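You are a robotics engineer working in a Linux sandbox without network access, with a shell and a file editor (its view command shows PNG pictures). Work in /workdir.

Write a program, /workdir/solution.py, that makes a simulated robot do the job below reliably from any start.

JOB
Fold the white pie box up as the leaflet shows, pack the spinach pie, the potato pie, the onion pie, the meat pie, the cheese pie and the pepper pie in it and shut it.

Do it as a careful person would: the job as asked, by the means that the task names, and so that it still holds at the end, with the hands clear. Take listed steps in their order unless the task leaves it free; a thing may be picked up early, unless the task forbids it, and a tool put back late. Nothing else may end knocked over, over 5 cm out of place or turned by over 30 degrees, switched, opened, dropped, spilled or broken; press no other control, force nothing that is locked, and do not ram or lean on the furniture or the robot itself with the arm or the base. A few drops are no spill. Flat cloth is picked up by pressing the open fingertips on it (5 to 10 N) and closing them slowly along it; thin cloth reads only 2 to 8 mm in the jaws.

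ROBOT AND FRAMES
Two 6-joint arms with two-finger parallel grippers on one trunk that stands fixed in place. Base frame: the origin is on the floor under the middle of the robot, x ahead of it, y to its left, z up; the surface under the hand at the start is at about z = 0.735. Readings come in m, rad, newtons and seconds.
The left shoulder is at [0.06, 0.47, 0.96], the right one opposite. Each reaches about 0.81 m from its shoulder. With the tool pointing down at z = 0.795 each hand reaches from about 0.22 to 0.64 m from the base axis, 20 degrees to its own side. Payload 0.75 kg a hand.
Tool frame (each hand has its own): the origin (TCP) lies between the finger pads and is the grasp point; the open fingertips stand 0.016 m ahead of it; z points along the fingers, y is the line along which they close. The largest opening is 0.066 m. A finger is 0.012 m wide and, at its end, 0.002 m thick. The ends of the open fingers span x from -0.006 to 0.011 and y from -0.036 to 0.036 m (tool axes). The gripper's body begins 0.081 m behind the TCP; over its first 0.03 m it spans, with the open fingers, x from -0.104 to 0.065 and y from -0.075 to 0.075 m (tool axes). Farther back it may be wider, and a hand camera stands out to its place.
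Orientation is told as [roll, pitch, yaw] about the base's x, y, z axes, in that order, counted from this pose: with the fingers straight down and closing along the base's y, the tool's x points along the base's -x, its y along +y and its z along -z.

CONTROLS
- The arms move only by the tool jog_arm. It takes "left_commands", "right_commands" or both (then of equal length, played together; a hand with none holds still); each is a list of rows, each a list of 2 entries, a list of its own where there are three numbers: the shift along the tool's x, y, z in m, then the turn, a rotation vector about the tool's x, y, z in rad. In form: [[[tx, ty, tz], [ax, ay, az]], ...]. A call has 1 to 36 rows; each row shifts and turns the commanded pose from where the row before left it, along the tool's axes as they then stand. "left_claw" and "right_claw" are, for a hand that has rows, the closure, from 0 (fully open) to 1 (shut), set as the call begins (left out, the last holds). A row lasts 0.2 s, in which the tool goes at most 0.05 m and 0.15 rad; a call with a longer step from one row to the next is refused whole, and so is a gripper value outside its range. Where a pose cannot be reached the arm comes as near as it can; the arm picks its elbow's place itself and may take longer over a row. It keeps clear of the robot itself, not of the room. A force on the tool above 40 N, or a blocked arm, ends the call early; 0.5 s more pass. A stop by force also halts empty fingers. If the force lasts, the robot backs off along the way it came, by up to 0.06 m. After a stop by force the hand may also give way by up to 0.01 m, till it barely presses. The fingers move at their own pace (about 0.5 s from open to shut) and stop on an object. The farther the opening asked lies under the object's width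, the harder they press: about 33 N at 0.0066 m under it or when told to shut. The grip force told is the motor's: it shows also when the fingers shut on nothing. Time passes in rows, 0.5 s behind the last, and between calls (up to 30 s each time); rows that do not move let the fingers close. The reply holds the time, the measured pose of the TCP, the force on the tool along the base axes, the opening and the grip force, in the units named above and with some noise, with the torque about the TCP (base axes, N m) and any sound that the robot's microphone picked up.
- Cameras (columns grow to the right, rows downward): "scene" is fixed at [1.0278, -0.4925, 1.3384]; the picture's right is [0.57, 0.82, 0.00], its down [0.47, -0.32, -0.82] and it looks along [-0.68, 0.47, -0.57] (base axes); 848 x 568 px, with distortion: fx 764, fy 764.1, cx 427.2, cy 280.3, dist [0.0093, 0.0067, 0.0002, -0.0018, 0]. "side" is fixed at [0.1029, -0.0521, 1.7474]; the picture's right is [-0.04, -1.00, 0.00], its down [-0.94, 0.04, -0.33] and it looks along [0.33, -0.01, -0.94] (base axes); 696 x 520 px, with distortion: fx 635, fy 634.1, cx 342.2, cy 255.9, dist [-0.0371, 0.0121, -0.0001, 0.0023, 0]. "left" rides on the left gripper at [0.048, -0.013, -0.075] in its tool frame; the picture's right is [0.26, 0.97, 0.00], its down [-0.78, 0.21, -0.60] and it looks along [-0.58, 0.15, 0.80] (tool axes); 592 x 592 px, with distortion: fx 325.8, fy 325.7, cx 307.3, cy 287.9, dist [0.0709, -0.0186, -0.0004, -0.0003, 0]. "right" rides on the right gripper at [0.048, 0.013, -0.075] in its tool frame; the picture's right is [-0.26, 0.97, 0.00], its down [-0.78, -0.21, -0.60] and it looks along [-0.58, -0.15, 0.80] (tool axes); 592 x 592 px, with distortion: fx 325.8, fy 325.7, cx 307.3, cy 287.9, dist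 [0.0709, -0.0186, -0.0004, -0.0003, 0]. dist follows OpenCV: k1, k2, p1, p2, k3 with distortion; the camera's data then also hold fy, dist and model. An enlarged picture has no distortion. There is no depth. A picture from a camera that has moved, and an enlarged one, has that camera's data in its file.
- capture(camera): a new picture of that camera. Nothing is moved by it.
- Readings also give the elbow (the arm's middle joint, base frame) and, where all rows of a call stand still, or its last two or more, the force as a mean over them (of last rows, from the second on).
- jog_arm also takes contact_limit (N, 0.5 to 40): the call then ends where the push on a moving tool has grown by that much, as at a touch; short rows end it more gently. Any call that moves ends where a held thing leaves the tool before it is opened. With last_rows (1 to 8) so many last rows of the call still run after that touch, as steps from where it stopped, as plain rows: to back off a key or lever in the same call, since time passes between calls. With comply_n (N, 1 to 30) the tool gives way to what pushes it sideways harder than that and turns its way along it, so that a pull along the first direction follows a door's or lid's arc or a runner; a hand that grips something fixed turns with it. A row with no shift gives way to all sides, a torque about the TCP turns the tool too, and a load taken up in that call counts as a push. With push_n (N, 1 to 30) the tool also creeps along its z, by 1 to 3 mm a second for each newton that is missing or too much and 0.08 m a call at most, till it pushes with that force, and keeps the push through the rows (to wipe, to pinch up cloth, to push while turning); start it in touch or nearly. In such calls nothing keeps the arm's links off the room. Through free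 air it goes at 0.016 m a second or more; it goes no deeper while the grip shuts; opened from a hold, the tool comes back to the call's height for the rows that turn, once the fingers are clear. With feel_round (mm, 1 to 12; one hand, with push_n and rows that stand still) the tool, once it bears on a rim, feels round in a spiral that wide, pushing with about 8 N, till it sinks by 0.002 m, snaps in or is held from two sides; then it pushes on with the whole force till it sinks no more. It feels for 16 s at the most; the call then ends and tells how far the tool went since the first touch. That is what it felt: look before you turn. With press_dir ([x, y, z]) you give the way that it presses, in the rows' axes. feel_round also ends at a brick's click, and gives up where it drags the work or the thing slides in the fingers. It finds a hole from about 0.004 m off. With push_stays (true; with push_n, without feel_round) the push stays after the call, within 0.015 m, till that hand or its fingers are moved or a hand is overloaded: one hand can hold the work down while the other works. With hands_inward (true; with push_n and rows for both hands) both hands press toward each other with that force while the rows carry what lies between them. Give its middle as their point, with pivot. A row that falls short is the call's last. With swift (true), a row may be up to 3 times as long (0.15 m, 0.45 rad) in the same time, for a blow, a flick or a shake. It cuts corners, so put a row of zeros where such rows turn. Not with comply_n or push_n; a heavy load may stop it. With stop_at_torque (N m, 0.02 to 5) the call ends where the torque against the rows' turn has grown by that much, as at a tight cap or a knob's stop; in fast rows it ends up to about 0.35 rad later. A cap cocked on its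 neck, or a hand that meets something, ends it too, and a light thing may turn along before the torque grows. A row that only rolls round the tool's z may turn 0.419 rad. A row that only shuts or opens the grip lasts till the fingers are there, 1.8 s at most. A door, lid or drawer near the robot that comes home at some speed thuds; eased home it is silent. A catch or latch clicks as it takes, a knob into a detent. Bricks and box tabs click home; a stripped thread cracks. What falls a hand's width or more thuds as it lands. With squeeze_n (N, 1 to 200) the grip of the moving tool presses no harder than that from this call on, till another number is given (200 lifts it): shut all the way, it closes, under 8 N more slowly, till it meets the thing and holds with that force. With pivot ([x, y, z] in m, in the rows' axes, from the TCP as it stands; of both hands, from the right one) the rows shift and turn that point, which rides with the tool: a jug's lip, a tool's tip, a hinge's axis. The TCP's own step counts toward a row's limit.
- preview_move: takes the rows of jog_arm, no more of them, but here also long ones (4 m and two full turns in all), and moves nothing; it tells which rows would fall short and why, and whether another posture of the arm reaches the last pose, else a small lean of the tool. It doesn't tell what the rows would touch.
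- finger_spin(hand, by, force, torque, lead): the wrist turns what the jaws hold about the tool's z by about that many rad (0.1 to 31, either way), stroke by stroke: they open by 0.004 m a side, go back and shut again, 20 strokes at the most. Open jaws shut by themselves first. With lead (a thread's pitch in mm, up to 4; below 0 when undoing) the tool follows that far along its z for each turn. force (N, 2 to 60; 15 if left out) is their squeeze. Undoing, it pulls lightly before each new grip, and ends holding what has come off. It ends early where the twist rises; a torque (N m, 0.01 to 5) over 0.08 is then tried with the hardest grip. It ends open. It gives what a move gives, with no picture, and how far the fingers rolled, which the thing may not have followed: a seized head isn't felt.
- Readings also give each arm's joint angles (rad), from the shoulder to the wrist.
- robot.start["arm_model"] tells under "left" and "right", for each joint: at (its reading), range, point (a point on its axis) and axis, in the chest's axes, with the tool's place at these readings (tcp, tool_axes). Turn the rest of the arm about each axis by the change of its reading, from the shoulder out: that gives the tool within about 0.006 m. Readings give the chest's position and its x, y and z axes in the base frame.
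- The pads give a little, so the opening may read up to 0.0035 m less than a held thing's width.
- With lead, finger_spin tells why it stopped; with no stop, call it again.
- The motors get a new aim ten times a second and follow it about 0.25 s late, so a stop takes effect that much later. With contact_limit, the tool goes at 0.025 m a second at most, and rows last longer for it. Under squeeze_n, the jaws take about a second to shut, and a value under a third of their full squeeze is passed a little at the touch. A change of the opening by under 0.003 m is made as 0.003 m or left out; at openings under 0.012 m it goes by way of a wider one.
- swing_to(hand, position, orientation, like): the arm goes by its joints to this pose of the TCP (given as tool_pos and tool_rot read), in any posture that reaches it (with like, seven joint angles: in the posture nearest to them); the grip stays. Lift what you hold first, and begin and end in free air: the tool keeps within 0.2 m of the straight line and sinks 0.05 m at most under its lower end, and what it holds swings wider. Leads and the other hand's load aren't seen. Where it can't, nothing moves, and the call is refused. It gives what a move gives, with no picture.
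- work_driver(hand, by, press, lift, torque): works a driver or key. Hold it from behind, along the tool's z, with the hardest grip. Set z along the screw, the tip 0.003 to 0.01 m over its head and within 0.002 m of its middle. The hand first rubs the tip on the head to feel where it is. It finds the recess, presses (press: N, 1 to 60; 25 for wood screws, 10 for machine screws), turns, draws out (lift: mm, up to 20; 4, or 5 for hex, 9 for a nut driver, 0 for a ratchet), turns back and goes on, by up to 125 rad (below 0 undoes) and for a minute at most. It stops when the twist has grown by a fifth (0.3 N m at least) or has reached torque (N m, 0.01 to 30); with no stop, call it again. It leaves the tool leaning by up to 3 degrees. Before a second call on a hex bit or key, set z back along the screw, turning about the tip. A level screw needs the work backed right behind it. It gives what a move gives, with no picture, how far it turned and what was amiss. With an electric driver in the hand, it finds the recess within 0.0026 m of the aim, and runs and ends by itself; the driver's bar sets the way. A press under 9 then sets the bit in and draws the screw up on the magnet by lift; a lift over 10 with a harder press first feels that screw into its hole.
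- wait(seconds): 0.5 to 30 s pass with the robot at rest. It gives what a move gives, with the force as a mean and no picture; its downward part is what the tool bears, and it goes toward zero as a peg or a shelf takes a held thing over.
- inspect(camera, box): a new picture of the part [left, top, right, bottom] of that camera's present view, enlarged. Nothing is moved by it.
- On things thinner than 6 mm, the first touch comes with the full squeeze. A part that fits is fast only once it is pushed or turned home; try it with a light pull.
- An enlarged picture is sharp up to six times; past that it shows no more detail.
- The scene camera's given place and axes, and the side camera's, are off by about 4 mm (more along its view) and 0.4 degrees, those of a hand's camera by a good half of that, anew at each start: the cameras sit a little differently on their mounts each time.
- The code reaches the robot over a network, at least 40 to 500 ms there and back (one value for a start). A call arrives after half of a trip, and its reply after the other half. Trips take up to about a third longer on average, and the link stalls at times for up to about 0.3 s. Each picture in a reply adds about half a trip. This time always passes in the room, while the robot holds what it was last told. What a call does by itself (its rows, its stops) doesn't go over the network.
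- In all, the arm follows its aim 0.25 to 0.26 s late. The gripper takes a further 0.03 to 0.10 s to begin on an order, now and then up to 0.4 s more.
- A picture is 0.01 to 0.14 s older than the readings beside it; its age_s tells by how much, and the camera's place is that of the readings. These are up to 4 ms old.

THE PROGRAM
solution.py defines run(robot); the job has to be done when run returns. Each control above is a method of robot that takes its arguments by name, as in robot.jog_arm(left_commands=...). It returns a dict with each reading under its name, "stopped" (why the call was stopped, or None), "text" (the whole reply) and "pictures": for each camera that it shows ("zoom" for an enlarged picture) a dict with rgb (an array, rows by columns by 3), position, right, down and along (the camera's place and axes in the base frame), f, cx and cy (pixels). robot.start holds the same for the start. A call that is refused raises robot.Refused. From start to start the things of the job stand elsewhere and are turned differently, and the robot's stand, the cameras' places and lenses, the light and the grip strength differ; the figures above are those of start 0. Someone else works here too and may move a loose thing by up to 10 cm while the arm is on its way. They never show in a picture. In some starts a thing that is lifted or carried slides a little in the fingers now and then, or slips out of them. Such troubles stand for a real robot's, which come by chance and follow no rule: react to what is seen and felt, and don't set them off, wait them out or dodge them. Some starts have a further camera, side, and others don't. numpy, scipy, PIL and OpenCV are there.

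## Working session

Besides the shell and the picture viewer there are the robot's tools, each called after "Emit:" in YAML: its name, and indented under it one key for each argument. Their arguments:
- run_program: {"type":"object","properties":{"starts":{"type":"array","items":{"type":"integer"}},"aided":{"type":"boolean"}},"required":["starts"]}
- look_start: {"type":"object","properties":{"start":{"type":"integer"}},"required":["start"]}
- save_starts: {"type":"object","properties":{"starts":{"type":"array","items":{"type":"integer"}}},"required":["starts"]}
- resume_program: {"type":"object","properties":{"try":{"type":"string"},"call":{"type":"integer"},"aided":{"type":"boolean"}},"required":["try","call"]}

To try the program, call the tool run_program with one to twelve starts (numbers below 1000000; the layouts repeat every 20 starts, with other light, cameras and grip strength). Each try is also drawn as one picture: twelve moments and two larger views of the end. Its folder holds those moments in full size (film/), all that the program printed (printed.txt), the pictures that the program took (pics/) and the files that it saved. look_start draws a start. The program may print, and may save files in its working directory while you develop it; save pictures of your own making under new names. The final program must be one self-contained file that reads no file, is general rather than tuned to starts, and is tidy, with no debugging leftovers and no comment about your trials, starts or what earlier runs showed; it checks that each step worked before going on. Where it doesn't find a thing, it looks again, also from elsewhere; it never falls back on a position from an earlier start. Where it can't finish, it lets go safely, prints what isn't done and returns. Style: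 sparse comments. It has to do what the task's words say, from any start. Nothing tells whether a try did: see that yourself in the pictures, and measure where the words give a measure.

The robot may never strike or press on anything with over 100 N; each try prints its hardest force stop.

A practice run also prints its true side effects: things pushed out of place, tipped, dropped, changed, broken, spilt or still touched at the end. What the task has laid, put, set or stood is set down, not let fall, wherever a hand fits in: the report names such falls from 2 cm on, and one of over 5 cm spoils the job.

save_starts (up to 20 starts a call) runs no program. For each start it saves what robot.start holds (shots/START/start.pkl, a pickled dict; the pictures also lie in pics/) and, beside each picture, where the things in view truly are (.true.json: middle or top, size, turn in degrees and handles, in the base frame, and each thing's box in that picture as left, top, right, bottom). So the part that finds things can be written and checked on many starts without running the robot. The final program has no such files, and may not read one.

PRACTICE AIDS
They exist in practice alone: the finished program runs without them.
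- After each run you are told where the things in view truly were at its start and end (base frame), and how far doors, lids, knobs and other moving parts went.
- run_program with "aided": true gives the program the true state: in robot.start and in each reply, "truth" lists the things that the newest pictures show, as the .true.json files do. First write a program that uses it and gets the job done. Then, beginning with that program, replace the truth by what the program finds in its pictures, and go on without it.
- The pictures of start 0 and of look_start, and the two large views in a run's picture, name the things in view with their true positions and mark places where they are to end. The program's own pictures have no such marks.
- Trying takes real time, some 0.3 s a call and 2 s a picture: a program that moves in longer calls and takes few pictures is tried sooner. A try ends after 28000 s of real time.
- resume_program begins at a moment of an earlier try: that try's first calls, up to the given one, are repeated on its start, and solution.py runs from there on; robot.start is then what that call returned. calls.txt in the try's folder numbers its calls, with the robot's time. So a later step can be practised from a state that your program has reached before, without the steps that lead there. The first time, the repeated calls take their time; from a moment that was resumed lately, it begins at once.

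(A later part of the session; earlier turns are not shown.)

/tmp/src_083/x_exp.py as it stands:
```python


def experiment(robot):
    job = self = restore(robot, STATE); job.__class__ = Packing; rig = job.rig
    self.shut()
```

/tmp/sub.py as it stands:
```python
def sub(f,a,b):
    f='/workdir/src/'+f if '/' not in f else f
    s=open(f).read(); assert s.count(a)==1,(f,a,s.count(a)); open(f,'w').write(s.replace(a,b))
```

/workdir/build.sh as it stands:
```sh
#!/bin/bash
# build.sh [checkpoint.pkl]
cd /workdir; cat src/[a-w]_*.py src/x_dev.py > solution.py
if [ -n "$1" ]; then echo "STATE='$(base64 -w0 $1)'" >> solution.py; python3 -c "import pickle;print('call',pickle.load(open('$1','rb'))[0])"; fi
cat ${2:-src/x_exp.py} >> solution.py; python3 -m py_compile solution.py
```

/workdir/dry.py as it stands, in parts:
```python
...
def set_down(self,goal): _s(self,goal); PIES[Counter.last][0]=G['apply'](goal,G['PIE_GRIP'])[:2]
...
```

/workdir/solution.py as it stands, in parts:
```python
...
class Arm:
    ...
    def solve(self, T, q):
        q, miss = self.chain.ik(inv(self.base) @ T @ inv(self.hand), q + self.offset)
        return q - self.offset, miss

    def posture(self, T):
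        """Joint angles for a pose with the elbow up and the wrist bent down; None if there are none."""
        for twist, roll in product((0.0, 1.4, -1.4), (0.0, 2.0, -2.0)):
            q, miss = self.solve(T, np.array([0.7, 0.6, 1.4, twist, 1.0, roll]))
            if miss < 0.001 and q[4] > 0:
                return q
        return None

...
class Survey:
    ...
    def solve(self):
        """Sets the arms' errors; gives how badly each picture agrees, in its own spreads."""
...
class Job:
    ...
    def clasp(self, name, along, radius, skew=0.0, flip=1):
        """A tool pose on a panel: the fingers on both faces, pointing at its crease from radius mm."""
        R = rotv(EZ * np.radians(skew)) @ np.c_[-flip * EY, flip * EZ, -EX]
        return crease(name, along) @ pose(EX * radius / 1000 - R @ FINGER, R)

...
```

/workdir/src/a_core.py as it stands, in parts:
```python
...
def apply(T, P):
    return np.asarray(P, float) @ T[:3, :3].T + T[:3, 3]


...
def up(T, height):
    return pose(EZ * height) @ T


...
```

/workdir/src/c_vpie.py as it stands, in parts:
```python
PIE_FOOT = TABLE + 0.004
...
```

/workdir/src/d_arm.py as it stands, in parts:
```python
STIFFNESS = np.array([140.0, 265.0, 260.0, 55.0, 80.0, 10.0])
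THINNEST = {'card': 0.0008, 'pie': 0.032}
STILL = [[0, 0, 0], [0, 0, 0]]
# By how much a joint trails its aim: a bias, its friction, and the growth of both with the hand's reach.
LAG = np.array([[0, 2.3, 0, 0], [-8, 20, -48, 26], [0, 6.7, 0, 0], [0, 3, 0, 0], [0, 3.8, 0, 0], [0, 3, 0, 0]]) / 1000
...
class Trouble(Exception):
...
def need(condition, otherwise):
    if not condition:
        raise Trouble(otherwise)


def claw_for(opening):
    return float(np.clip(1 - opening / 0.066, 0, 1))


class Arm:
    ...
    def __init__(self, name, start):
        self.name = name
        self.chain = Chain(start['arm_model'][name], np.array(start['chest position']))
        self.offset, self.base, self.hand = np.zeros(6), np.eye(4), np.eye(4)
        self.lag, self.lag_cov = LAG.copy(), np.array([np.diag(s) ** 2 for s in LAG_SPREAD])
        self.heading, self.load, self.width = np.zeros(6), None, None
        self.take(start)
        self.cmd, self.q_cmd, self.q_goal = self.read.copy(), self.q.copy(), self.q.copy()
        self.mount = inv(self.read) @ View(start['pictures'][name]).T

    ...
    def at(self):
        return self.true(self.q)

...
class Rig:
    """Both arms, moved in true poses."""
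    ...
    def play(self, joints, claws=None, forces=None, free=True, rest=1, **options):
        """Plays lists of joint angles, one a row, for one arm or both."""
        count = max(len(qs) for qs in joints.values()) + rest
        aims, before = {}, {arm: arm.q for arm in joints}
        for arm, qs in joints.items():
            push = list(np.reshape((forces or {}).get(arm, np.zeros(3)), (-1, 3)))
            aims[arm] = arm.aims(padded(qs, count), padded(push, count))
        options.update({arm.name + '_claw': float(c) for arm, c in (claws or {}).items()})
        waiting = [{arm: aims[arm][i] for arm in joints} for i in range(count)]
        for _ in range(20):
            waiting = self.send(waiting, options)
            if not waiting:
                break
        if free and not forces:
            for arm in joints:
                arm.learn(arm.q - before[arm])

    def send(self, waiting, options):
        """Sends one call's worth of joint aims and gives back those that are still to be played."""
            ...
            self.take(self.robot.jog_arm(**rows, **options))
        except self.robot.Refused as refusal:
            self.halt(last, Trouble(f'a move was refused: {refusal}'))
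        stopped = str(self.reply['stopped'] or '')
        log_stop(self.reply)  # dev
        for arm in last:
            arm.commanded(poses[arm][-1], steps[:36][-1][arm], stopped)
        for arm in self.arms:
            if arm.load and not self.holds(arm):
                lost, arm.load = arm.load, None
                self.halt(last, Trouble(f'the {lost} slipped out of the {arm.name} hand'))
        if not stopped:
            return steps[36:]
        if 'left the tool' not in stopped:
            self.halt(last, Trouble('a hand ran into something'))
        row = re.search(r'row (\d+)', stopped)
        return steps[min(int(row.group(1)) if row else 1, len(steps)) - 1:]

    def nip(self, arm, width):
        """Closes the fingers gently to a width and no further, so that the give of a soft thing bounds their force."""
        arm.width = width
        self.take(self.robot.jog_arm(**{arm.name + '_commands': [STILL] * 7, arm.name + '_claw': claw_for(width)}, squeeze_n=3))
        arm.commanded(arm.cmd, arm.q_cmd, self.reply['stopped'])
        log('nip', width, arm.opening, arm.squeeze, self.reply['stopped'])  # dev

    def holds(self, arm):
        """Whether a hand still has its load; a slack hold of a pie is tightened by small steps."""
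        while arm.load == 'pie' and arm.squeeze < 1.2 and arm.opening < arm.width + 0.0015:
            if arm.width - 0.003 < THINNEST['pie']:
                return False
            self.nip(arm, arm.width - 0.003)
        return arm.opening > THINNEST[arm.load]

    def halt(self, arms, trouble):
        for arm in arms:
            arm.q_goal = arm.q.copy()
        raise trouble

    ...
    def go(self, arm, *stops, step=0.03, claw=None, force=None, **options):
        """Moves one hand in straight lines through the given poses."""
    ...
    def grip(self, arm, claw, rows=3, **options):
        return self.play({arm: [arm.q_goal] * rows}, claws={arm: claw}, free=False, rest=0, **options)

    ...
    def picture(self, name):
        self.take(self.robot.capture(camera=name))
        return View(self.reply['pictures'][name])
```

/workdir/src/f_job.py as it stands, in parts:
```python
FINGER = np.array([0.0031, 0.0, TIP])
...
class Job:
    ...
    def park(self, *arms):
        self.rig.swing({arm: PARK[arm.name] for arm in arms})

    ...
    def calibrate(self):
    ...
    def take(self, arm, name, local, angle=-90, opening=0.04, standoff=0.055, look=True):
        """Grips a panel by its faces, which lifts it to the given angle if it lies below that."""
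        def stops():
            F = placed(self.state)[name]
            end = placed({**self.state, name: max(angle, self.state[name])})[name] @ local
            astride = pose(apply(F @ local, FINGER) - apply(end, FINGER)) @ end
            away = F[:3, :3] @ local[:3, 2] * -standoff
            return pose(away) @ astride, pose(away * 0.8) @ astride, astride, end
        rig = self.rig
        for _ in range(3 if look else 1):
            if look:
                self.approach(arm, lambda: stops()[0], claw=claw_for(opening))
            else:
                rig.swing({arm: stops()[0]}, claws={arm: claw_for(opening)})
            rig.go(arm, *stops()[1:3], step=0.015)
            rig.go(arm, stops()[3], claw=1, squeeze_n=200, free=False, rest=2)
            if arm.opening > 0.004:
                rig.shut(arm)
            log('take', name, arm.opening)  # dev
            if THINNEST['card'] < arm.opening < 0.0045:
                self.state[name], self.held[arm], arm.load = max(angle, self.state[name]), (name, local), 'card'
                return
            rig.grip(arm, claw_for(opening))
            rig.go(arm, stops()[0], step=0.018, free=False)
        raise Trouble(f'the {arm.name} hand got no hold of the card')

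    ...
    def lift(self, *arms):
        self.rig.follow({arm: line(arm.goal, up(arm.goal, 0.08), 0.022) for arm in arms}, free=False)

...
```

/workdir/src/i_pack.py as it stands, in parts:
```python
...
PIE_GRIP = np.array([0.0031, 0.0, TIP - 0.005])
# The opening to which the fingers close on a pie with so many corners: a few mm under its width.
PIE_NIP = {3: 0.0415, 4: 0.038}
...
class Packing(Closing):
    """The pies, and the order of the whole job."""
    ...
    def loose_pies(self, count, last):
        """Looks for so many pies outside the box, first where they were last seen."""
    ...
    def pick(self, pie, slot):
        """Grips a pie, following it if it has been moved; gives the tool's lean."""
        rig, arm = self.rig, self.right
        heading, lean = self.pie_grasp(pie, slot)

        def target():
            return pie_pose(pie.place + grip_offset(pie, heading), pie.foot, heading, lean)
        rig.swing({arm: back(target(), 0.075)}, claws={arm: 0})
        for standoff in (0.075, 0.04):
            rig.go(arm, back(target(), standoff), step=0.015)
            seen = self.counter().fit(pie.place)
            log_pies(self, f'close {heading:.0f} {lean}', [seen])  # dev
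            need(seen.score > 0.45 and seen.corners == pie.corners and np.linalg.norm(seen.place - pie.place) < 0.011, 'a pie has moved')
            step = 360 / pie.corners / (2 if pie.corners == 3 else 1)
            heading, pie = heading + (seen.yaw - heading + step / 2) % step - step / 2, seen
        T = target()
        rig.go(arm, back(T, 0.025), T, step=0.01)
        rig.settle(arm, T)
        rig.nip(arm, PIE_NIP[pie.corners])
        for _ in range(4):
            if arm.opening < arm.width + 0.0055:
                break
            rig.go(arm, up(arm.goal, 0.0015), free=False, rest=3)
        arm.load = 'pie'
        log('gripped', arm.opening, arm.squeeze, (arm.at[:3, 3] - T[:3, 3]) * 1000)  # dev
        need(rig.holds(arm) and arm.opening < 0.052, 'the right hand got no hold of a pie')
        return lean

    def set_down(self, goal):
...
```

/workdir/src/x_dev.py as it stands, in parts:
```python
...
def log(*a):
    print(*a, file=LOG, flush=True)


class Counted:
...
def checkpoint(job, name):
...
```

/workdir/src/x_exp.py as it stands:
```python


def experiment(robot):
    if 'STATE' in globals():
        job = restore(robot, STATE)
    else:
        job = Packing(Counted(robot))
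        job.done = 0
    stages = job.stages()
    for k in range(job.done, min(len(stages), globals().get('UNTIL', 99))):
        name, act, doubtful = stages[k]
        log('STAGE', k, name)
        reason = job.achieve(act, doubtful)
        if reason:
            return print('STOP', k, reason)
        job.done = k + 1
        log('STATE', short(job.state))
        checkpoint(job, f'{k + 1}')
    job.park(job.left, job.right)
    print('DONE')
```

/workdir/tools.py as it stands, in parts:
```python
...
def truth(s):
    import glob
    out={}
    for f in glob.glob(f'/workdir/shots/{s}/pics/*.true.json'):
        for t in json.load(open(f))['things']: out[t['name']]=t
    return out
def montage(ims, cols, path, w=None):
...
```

```bash
cd /workdir && cat > /tmp/exph.py <<'E'


def experiment(robot):
    job = Packing(Counted(robot))
    rig, arm = job.rig, job.right
    job.calibrate()
    job.park(job.left)
    job.state['y'] += 0.1
    job.state['yaw'] = 0
    checkpoint(job, 'p')
    pies = job.loose_pies(6, [])
    def nip(arm, width):
        for w in (0.066, 0.052, 0.048, 0.0445, 0.0415, 0.0385):
            Rig.nip(rig, arm, w)
            v = rig.picture('right')
            Image.fromarray(v.rgb).save(f'g_{pie.name}_{w*1e4:.0f}.png')
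            log('   ', arm.opening, arm.squeeze, rig.robot.truth.get(pie.name + ' pie'), apply(arm.at, FINGER) * 1000)
        raise Trouble('x')
    rig.nip = nip
    for pie in pies[:6]:
        if pie.name not in ('potato',): continue
        try:
            job.pick(pie, 3)
        except Trouble as t:
            log('TROUBLE', t)
            arm.load = None
            rig.grip(arm, 0, squeeze_n=200)
            job.lift(arm)
    print('DONE')
E
./build.sh "" /tmp/exph.py
```

```text
(no output)
```

Emit:
run_program:
  starts: [77]
  aided: true

```text
start 77: the program ran to its end; ended at 128 s after 67 calls; force stops 0; side effects: none; picture: runs/094_start77/film.png
truly, at the start (base frame, m): white pie box middle [0.437, 0.036, 0.736], turned 23.0 degrees; spinach pie middle [0.403, -0.239, 0.75], turned -98.0 degrees; white pie box inside top [0.437, 0.038, 0.738], turned 23.0 degrees; potato pie middle [0.483, -0.242, 0.75], turned -89.0 degrees; onion pie middle [0.563, -0.246, 0.75], turned -80.0 degrees; meat pie middle [0.403, -0.319, 0.75], turned -98.0 degrees; cheese pie middle [0.483, -0.322, 0.75], turned -89.0 degrees; pepper pie middle [0.563, -0.326, 0.75], turned -80.0 degrees; white pie box left side middle [0.333, -0.008, 0.736], turned to 0.0 degrees (shut 90.0, open 0.0); white pie box left back ear middle [0.288, 0.101, 0.736], turned to 0.0 degrees (shut 90.0, open 0.0); white pie box back wall middle [0.392, 0.145, 0.736], turned to -0.0 degrees (shut 90.0, open 0.0); white pie box left front ear middle [0.379, -0.119, 0.736], turned to 0.0 degrees (shut 90.0, open 0.0); white pie box front wall middle [0.483, -0.073, 0.736], turned to -0.0 degrees (shut 90.0, open 0.0); bowl grommet middle [0.337, -0.45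, 0.755], turned -90.0 degrees; white pie box wall top middle [0.492, -0.096, 0.736], turned to 0.0 degrees (shut 90.0, open 0.0); pierced wind cover middle [0.432, -0.455, 0.77], turned -90.0 degrees
truly, at the end (base frame, m): white pie box middle [0.437, 0.036, 0.736], turned 23.0 degrees; spinach pie middle [0.403, -0.239, 0.75], turned -98.0 degrees; white pie box inside top [0.437, 0.038, 0.738], turned 23.0 degrees; potato pie middle [0.485, -0.242, 0.75], turned -90.0 degrees; onion pie middle [0.563, -0.246, 0.75], turned -80.0 degrees; meat pie middle [0.403, -0.319, 0.75], turned -98.0 degrees; cheese pie middle [0.483, -0.322, 0.75], turned -89.0 degrees; pepper pie middle [0.563, -0.326, 0.75], turned -80.0 degrees; baking tray middle [0.485, -0.283, 0.739], turned -92.0 degrees; white pie box inner wall middle [0.502, -0.119, 0.736], turned to 0.0 degrees (shut 90.0, open 0.0); white pie box wall top middle [0.492, -0.096, 0.736], turned to 0.0 degrees (shut 90.0, open 0.0); white pie box left front ear middle [0.379, -0.119, 0.736], turned to 0.0 degrees (shut 90.0, open 0.0); white pie box front wall middle [0.483, -0.073, 0.736], turned to -0.0 degrees (shut 90.0, open 0.0); pierced wind cover middle [0.432, -0.455, 0.77], turned -90.0 degrees; white pie box lid flap middle [0.307, 0.35, 0.736], turned to 0.0 degrees (shut 90.0, open 0.0); white pie box right front ear middle [0.588, -0.032, 0.736], turned to -0.0 degrees (shut 90.0, open 0.0)
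truly, parts that move: white pie box left side turns from 90 (shut) to 0 (open) degrees: 0 at the start, 0 to 0 on the way, 0 at the end; white pie box left back ear turns from 90 (shut) to 0 (open) degrees: 0 at the start, 0 to 0 on the way, 0 at the end; white pie box back wall turns from 90 (shut) to 0 (open) degrees: -0 at the start, -0 to -0 on the way, -0 at the end; white pie box left front ear turns from 90 (shut) to 0 (open) degrees: 0 at the start, 0 to 0 on the way, 0 at the end; white pie box front wall turns from 90 (shut) to 0 (open) degrees: -0 at the start, -0 to -0 on the way, -0 at the end; white pie box wall top turns from 90 (shut) to 0 (open) degrees: 0 at the start, 0 to 0 on the way, 0 at the end; white pie box inner wall turns from 90 (shut) to 0 (open) degrees: 0 at the start, 0 to 0 on the way, 0 at the end; white pie box right side turns from 90 (shut) to 0 (open) degrees: 0 at the start, 0 to 0 on the way, 0 at the end
DONE
```

```bash
cd /workdir && tail -16 runs/094_start77/log.txt | cut -c1-330; grep CHECK runs/094_start77/log.txt; python3 -c "
from tools import *
import glob
f=sorted(glob.glob('runs/094_start77/g_potato*.png'))[::-1]
montage([np.array(Image.open(x).convert('RGB'))[100:400,130:500] for x in f],3,'/tmp/m.png',w=600)
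"
```

```text
pies 47 loose che(0.96 479,-329 e-4,-7) pep(0.95 559,-333 e-4,-7) mea(0.92 398,-325 e-5,-6) spi(0.90 402,-246 e-1,-7) oni(0.87 563,-255 e0,-9) pot(0.84 482,-251 e-1,-9)
pies 50 close 90 14 pot(0.86 482,-249 e-1,-7)
pies 52 close 90 14 pot(0.81 483,-248 e-0,-6)
nip 0.066 0.066 0.0 None
    0.066 0.0 {'name': 'potato pie', 'centre': [0.483, -0.242, 0.75], 'size': [0.051, 0.049, 0.022], 'yaw': -89.0, 'tilt': 0, 'foot_top_z': [0.739, 0.761], 'n': 55} [ 479.96 -246.11  742.73]
nip 0.052 0.053 0.1 None
    0.053 0.1 {'name': 'potato pie', 'centre': [0.483, -0.242, 0.75], 'size': [0.051, 0.049, 0.022], 'yaw': -89.0, 'tilt': 0, 'foot_top_z': [0.739, 0.761], 'n': 57} [ 481.3  -245.04  743.22]
nip 0.048 0.049 0.0 None
    0.049 0.0 {'name': 'potato pie', 'centre': [0.485, -0.242, 0.75], 'size': [0.051, 0.049, 0.022], 'yaw': -90.0, 'tilt': 0, 'foot_top_z': [0.739, 0.761], 'n': 59} [ 481.38 -244.79  743.12]
nip 0.0445 0.043 1.9 stopped in row 4 (right hand): the held thing left the tool; the commanded pose is now the measured one
    0.043 1.9 {'name': 'potato pie', 'centre': [0.485, -0.242, 0.75], 'size': [0.051, 0.049, 0.022], 'yaw': -89.0, 'tilt': 0, 'foot_top_z': [0.739, 0.761], 'n': 61} [ 481.36 -244.26  742.81]
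nip 0.0415 0.043 1.8 None
    0.043 1.8 {'name': 'potato pie', 'centre': [0.485, -0.242, 0.75], 'size': [0.051, 0.049, 0.022], 'yaw': -90.0, 'tilt': 0, 'foot_top_z': [0.739, 0.761], 'n': 63} [ 481.46 -244.36  742.81]
nip 0.0385 0.043 2.4 None
    0.043 2.4 {'name': 'potato pie', 'centre': [0.485, -0.242, 0.75], 'size': [0.051, 0.049, 0.022], 'yaw': -90.0, 'tilt': 0, 'foot_top_z': [0.739, 0.761], 'n': 65} [ 481.46 -244.36  742.81]
TROUBLE x
CHECKPOINT p 41 t 84
```

View /tmp/m.png

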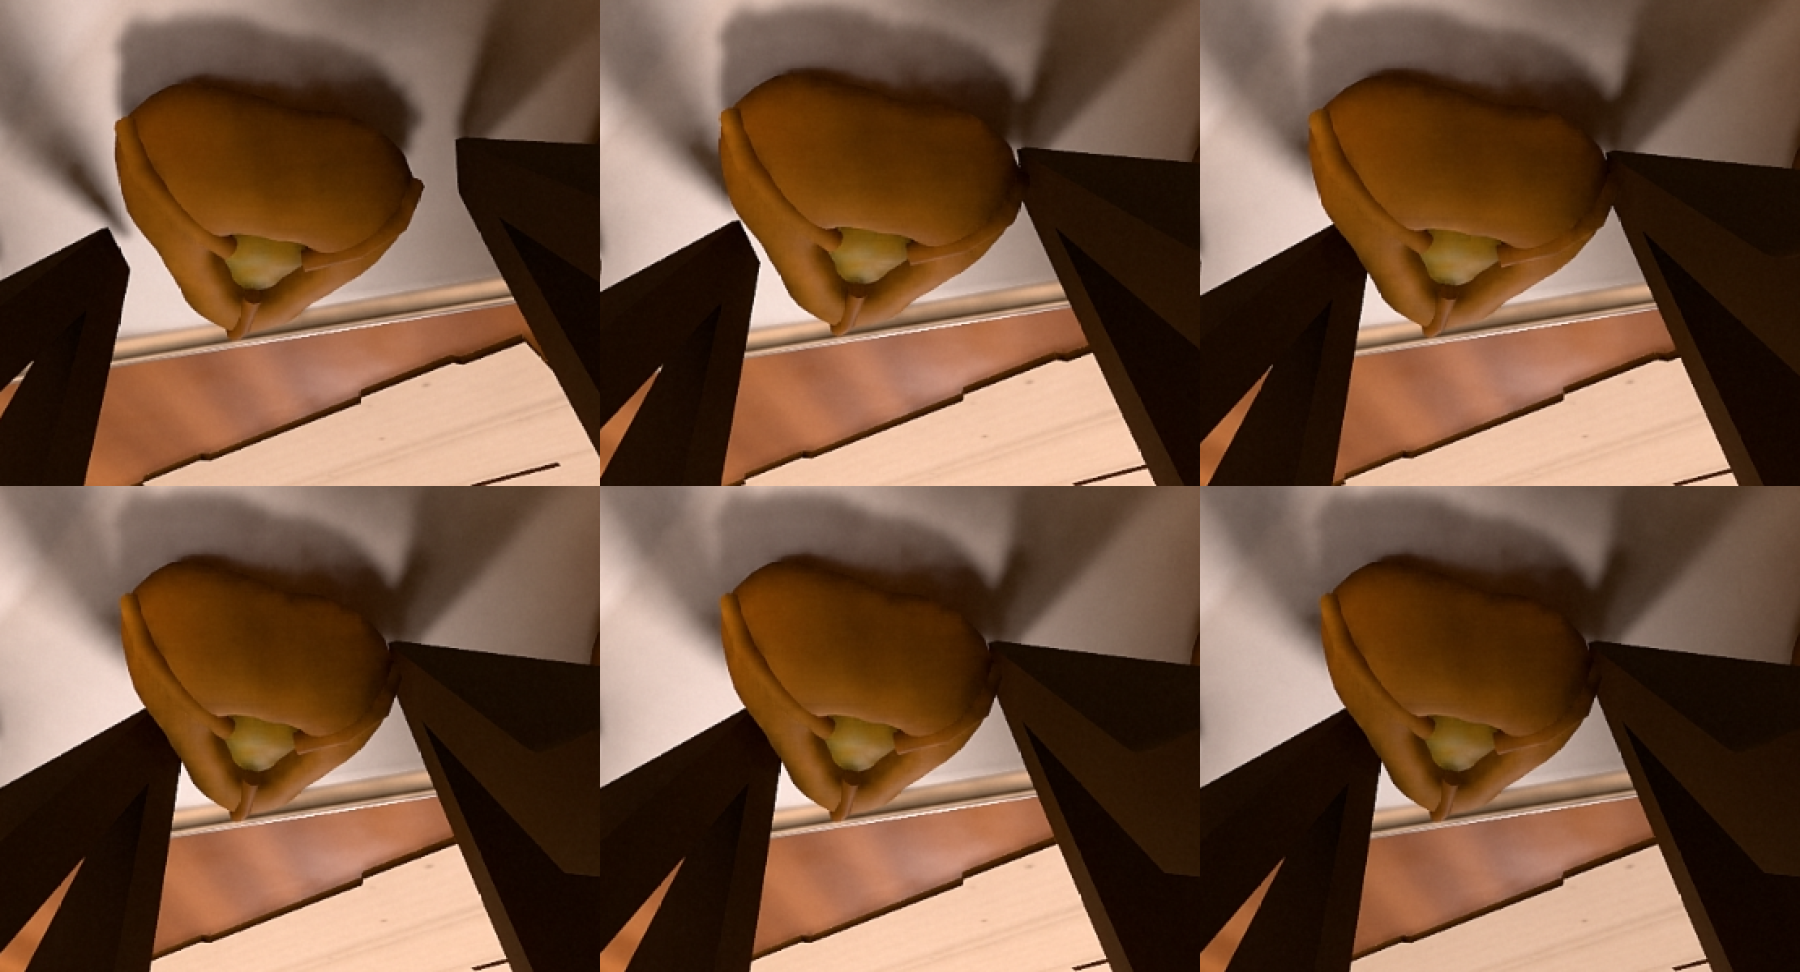

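```bash
cd /workdir && grep -A8 "0.0437" runs/093_start60/log.txt | head -12 | cut -c1-160; grep -hE "^   [a-z]" runs/093_start*/log.txt | awk '{print $3}' | sort -n | head -8 | tr '\n' ' '
```

```text
nip 0.038 0.0437 1.9 None
gripped 0.04 1.7 [-3.01  1.26  0.63]
   pepper 0.04 1.9
   pepper 0.04 2.2
   pepper 0.04 2.3
   pepper 0.04 2.3
@ 74 down 0.04 | x=386 y=26 yaw=-16
pies 79 close 95 26 che(0.75 482,-313 e4,-2)
pies 81 close 100 26 che(0.61 481,-311 e3,-0)
1.0 1.0 1.4 1.4 1.4 1.5 1.5 1.5 
```

```bash
cd /workdir && python3 - <<'E'
import sys,re; sys.path.insert(0,'/tmp')
from sub import sub
s=open('src/d_arm.py').read()
a=s.index('    def nip(self'); b=s.index('    def halt(self')
open('src/d_arm.py','w').write(s[:a]+s[b:])
sub('d_arm.py','''THINNEST = {'card': 0.0008, 'pie': 0.032}
STILL = [[0, 0, 0], [0, 0, 0]]
''','''# The fingers are empty below this opening on card, and below this force on a pie.
THINNEST, SLACK = 0.0008, 0.5
''')
sub('d_arm.py','''        self.heading, self.load, self.width = np.zeros(6), None, None
''','''        self.heading, self.load = np.zeros(6), None
''')
sub('d_arm.py','''            if arm.load and not self.holds(arm):
''','''            if arm.load == 'card' and arm.opening < THINNEST or arm.load == 'pie' and arm.squeeze < SLACK:
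''')
sub('d_arm.py','''        options.update({arm.name + '_claw': float(c) for arm, c in (claws or {}).items()})
''','''        options.update({arm.name + '_claw': float(c) for arm, c in (claws or {}).items()})
''')
sub('d_arm.py','''            waiting = self.send(waiting, options)
            if not waiting:
''','''            waiting, options = self.send(waiting, options), {}
            if not waiting:
''')
sub('f_job.py',"THINNEST['card']","THINNEST")
sub('i_pack.py','''        rig.nip(arm, PIE_NIP[pie.corners])
        for _ in range(4):
            if arm.opening < arm.width + 0.0055:
                break
            rig.go(arm, up(arm.goal, 0.0015), free=False, rest=3)
        arm.load = 'pie'
        log('gripped', arm.opening, arm.squeeze, (arm.at[:3, 3] - T[:3, 3]) * 1000)  # dev
        need(rig.holds(arm) and arm.opening < 0.052, 'the right hand got no hold of a pie')
        return lean
''','''        rig.grip(arm, claw_for(PIE_NIP[pie.corners]), squeeze_n=3, rows=8)
        for _ in range(4):
            if arm.opening < PIE_NIP[pie.corners] + 0.005:
                break
            rig.go(arm, up(arm.goal, 0.0015), free=False, rest=3)
        log('gripped', arm.opening, arm.squeeze, (arm.at[:3, 3] - T[:3, 3]) * 1000)  # dev
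        need(arm.squeeze > SLACK + 0.2 and arm.opening < 0.052, 'the right hand got no hold of a pie')
        arm.load = 'pie'
        return lean
''')
sub('i_pack.py',"# The opening to which the fingers close on a pie with so many corners: a few mm under its width.","# The opening to which the fingers close on a pie with so many corners; its own give then bounds their force.")
E
grep -n "options" src/*.py | grep -v "x_dev" | head -30; grep -n "squeeze_n\|contact_limit\|swift" src/[a-i]*.py | wc -l
```

```text
src/d_arm.py:134:    def play(self, joints, claws=None, forces=None, free=True, rest=1, **options):
src/d_arm.py:141:        options.update({arm.name + '_claw': float(c) for arm, c in (claws or {}).items()})
src/d_arm.py:144:            waiting, options = self.send(waiting, options), {}
src/d_arm.py:151:    def send(self, waiting, options):
src/d_arm.py:165:            self.take(self.robot.jog_arm(**rows, **options))
src/d_arm.py:188:    def follow(self, paths, **options):
src/d_arm.py:189:        return self.play({arm: arm.joints(path) for arm, path in paths.items()}, **options)
src/d_arm.py:191:    def go(self, arm, *stops, step=0.03, claw=None, force=None, **options):
src/d_arm.py:198:                           forces=None if force is None else {arm: force}, **options)
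src/d_arm.py:229:    def grip(self, arm, claw, rows=3, **options):
src/d_arm.py:230:        return self.play({arm: [arm.q_goal] * rows}, claws={arm: claw}, free=False, rest=0, **options)
src/d_arm.py:232:    def shut(self, arm, **options):
src/d_arm.py:236:            self.grip(arm, 1, **options)
src/h_lid.py:77:    def push_lid(self, start, *stops, count=6, **options):
src/h_lid.py:84:        self.rig.follow({self.left: path}, free=False, **options)
src/h_lid.py:113:    def lower_lid(self, *lids, **options):
src/h_lid.py:117:            self.push_lid(start, (dict(back=90, lid=lid), *end), **options)
src/i_pack.py:76:        arm, options = self.right, []
src/i_pack.py:90:                options += [(cost + crowding + strain(pie_pose(middle, pie.foot, heading, lean)), heading, lean) for lean, cost in leans.items()]
src/i_pack.py:91:        return min(options)[1:]
12
```

```bash
cd /workdir && for f in runs/08[56]_*/log.txt runs/091_*/log.txt; do awk '/^STAGE/{s=$2} /^STOPPED/{print s, $5,$6,$7,$8,$9,$10,$11,$12}' $f; done | sort | uniq -c
```

```text
      1 0 4 (left hand): the force on the tool
      3 0 5 (left hand): the force on the tool
      1 0 6 (left hand): the force on the tool
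      1 5 5 (right hand): the held thing left the
      1 8 4 (right hand): the held thing left the
```

```bash
cd /workdir && ./build.sh && cat > /tmp/reach.py <<'E'
import sys,os,pickle,base64,io,numpy as np
os.makedirs('/tmp/dry',exist_ok=True); os.chdir('/tmp/dry')
G={'__name__':'sol'}; exec(open('/workdir/solution.py').read(),G)
class R: start={}; Refused=Exception
job=G['restore'](R,base64.b64encode(open('/workdir/runs/091_start79/ck_5.pkl','rb').read()))
arm=job.left; print(arm.chain.range.round(2).tolist(), arm.offset.round(3))
placed,pose,apply,FINGER=[G[k] for k in('placed','pose','apply','FINGER')]
for name in [('wing',1),('wing',-1),'lip']:
  fl=G['FLAPS'][name]
  for x in (fl.x,fl.x+.004,fl.x-.01):
    for pitch in(-18,-16,-11,-8):
        st=dict(job.state,x=x,y=0,yaw=0,roll=0,pitch=pitch,back=-2,lid=-1); st[name]=0
        local=job.clasp(name,*fl.bending); F=placed(st)[name]; end=placed({**st,name:5})[name]@local
        astride=pose(apply(F@local,FINGER)-apply(end,FINGER))@end; away=F[:3,:3]@local[:3,2]*-.06
        T=pose(away)@astride; q=arm.posture(T)
        out=[T[:3,3].round(3), None if q is None else q.round(2)]
        if q is not None:
            qs=[q];miss=0
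            for T in [astride,end]+[placed({**st,name:a})[name]@local for a in list(range(5,109,5))+list(range(108,62,-5))]+[G['back'](placed({**st,name:63})[name]@local,d) for d in (.02,.04,.06,.075)]:
                q,m=arm.solve(T,q); qs.append(q); miss=max(miss,m)
            qs=np.array(qs); out+=[round(miss,4),'margin',np.minimum(qs+arm.offset-arm.chain.range[:,0],arm.chain.range[:,1]-qs-arm.offset).min(0).round(2)]
        print(name,round(x,3),pitch,*out)
E
python3 /tmp/reach.py
```

```text
[[-3.05, 3.05], [-1.82, 1.22], [0.03, 3.11], [-3.05, 3.05], [-1.83, 2.2], [-3.05, 3.05]] [ 0.01  0.    0.   -0.04 -0.02  0.07]
('wing', 1) 0.39 -18 [0.52 0.35 0.86] [-0.12  1.01  1.09  1.1   1.87  2.42] 0.0 margin [2.95 0.21 1.05 1.83 0.36 0.56]
('wing', 1) 0.39 -16 [0.52 0.35 0.85] [-0.12  1.06  1.07  1.12  1.88  2.38] 0.0 margin [2.94 0.16 1.03 1.79 0.35 0.6 ]
('wing', 1) 0.39 -11 [0.52 0.35 0.81] [-0.14  1.2   0.98  1.16  1.91  2.31] 0.0 margin [2.9  0.02 0.95 1.69 0.31 0.67]
('wing', 1) 0.39 -8 [0.52 0.36 0.79] None
('wing', 1) 0.394 -18 [0.53 0.35 0.86] [-0.11  1.03  1.05  1.11  1.87  2.43] 0.0 margin [2.95 0.19 1.02 1.84 0.35 0.55]
('wing', 1) 0.394 -16 [0.53 0.35 0.85] [-0.12  1.08  1.03  1.12  1.88  2.4 ] 0.0 margin [2.94 0.14 1.   1.79 0.34 0.58]
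('wing', 1) 0.394 -11 [0.53 0.35 0.81] [-0.14  1.22  0.95  1.17  1.92  2.33] 0.0 margin [2.91 0.   0.92 1.69 0.3  0.65]
('wing', 1) 0.394 -8 [0.53 0.36 0.79] None
('wing', 1) 0.38 -18 [0.51 0.35 0.86] [-0.12  0.98  1.16  1.09  1.85  2.38] 0.0 margin [2.95 0.24 1.13 1.82 0.37 0.6 ]
('wing', 1) 0.38 -16 [0.51 0.35 0.85] [-0.13  1.03  1.14  1.11  1.86  2.35] 0.0 margin [2.94 0.19 1.11 1.77 0.36 0.64]
('wing', 1) 0.38 -11 [0.51 0.35 0.81] [-0.14  1.17  1.06  1.14  1.89  2.27] 0.0 margin [2.9  0.05 1.03 1.68 0.33 0.71]
('wing', 1) 0.38 -8 [0.51 0.36 0.79] None
('wing', -1) 0.44 -18 [0.31 0.35 0.86] [-0.32  0.38  2.69  1.67  1.32 -1.58] 0.0 margin [2.74 0.76 0.42 1.12 0.91 1.52]
('wing', -1) 0.44 -16 [0.31 0.35 0.85] [-0.35  0.49  2.66  1.67  1.35 -1.66] 0.0 margin [2.72 0.67 0.44 1.13 0.86 1.46]
('wing', -1) 0.44 -11 [0.31 0.35 0.81] [-0.39  0.76  2.57  1.64  1.44 -1.8 ] 0.0 margin [2.67 0.43 0.53 1.15 0.73 1.32]
('wing', -1) 0.44 -8 [0.31 0.36 0.79] [-0.41  0.91  2.5   1.62  1.48 -1.86] 0.0 margin [2.65 0.3  0.6  1.17 0.67 1.27]
('wing', -1) 0.444 -18 [0.31 0.35 0.86] [-0.32  0.38  2.67  1.67  1.31 -1.57] 0.0 margin [2.75 0.76 0.43 1.12 0.91 1.53]
('wing', -1) 0.444 -16 [0.31 0.35 0.85] [-0.34  0.49  2.65  1.67  1.35 -1.65] 0.0 margin [2.72 0.67 0.45 1.13 0.86 1.47]
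('wing', -1) 0.444 -11 [0.31 0.35 0.81] [-0.39  0.76  2.56  1.64  1.44 -1.79] 0.0 margin [2.68 0.43 0.55 1.15 0.74 1.34]
('wing', -1) 0.444 -8 [0.31 0.36 0.79] [-0.4   0.9   2.49  1.62  1.48 -1.84] 0.0 margin [2.66 0.3  0.61 1.17 0.67 1.28]
('wing', -1) 0.43 -18 [0.3  0.35 0.86] [-0.34  0.37  2.72  1.66  1.32 -1.61] 0.0 margin [2.72 0.77 0.38 1.11 0.9  1.49]
('wing', -1) 0.43 -16 [0.3  0.35 0.85] [-0.36  0.49  2.69  1.66  1.35 -1.69] 0.0 margin [2.7  0.66 0.41 1.12 0.85 1.43]
('wing', -1) 0.43 -11 [0.3  0.35 0.81] [-0.41  0.77  2.6   1.63  1.43 -1.84] 0.0 margin [2.65 0.42 0.51 1.15 0.72 1.28]
('wing', -1) 0.43 -8 [0.3  0.36 0.79] [-0.43  0.92  2.52  1.6   1.48 -1.9 ] 0.0 margin [2.63 0.29 0.56 1.17 0.66 1.23]
lip 0.4 -18 [0.4  0.4  0.88] [-0.34  0.51  2.03  1.14  1.49 -1.07] 0.0001 margin [2.37 0.69 1.   1.81 0.73 2.02]
lip 0.4 -16 [0.4  0.4  0.86] [-0.36  0.58  2.01  1.15  1.5  -1.13] 0.0001 margin [2.39 0.63 1.   1.8  0.72 1.96]
lip 0.4 -11 [0.4  0.41 0.82] [-0.39  0.76  1.95  1.17  1.54 -1.25] 0.0001 margin [2.43 0.45 1.   1.77 0.68 1.84]
lip 0.4 -8 [0.4  0.41 0.79] [-0.4   0.88  1.89  1.18  1.57 -1.3 ] 0.0001 margin [2.46 0.34 0.99 1.76 0.65 1.78]
lip 0.404 -18 [0.41 0.4  0.88] [-0.34  0.52  2.01  1.14  1.49 -1.06] 0.0001 margin [2.38 0.69 1.02 1.81 0.73 2.03]
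lip 0.404 -16 [0.41 0.4  0.86] [-0.36  0.59  1.99  1.15  1.51 -1.12] 0.0001 margin [2.4  0.62 1.02 1.8  0.72 1.97]
lip 0.404 -11 [0.41 0.41 0.82] [-0.38  0.77  1.93  1.17  1.54 -1.24] 0.0001 margin [2.44 0.45 1.01 1.77 0.68 1.85]
lip 0.404 -8 [0.41 0.41 0.79] [-0.4   0.88  1.88  1.18  1.57 -1.29] 0.0001 margin [2.46 0.34 1.01 1.76 0.65 1.79]
lip 0.39 -18 [0.39 0.4  0.88] [-0.35  0.49  2.06  1.13  1.49 -1.09] 0.0001 margin [2.36 0.71 0.96 1.81 0.74 2.  ]
lip 0.39 -16 [0.39 0.4  0.86] [-0.37  0.56  2.05  1.14  1.5  -1.15] 0.0001 margin [2.38 0.64 0.96 1.8  0.72 1.94]
lip 0.39 -11 [0.39 0.41 0.82] [-0.4   0.75  1.99  1.16  1.53 -1.27] 0.0001 margin [2.42 0.46 0.95 1.77 0.69 1.81]
lip 0.39 -8 [0.39 0.41 0.79] [-0.41  0.87  1.93  1.17  1.56 -1.33] 0.0001 margin [2.45 0.35 0.95 1.76 0.66 1.75]
```

```bash
cd /workdir && cat > /tmp/exph.py <<'E'


def experiment(robot):
    job = Packing(Counted(robot))
    rig, arm = job.rig, job.right
    job.calibrate()
    job.park(job.left)
    job.state['y'] += 0.1
    job.state['yaw'] = 0
    pies = sorted(job.loose_pies(6, []), key=lambda p: p.place[0])
    x0 = min(p.place[0] for p in pies) - 0.09
    spots = [np.array([x0, -0.235]), np.array([x0 - 0.005, -0.31])]
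    def carry(pie, to, dz):
        try:
            job.pick(pie, 3)
            start = arm.goal
            goal = pose(np.r_[to - pie.place, dz]) @ start
            rig.go(arm, up(start, 0.015), step=0.008, rest=0, free=False)
            rig.go(arm, up(start, 0.036), up(goal, 0.036), step=0.02)
            log('  ', pie.name, arm.opening, arm.squeeze)
            job.set_down(goal)
        except Trouble as t:
            log('TROUBLE', t)
            arm.load = None
            rig.grip(arm, 0, squeeze_n=200)
            job.lift(arm)
    near = sorted(pies[:2], key=lambda p: -p.place[1])
    for pie, to in zip(near, spots):
        carry(pie, to, -0.004)
    again = job.loose_pies(6, pies)
    for old, to in zip(near, spots):
        pie = min(again, key=lambda p: np.linalg.norm(p.place - to))
        log('from wood', pie.name, pie.foot)
        carry(pie, old.place, PIE_FOOT - pie.foot)
    for pie in job.loose_pies(6, pies):
        if pie.corners == 3:
            carry(pie, pie.place, 0)
    print('DONE')
E
./build.sh "" /tmp/exph.py
```

```text
(no output)
```

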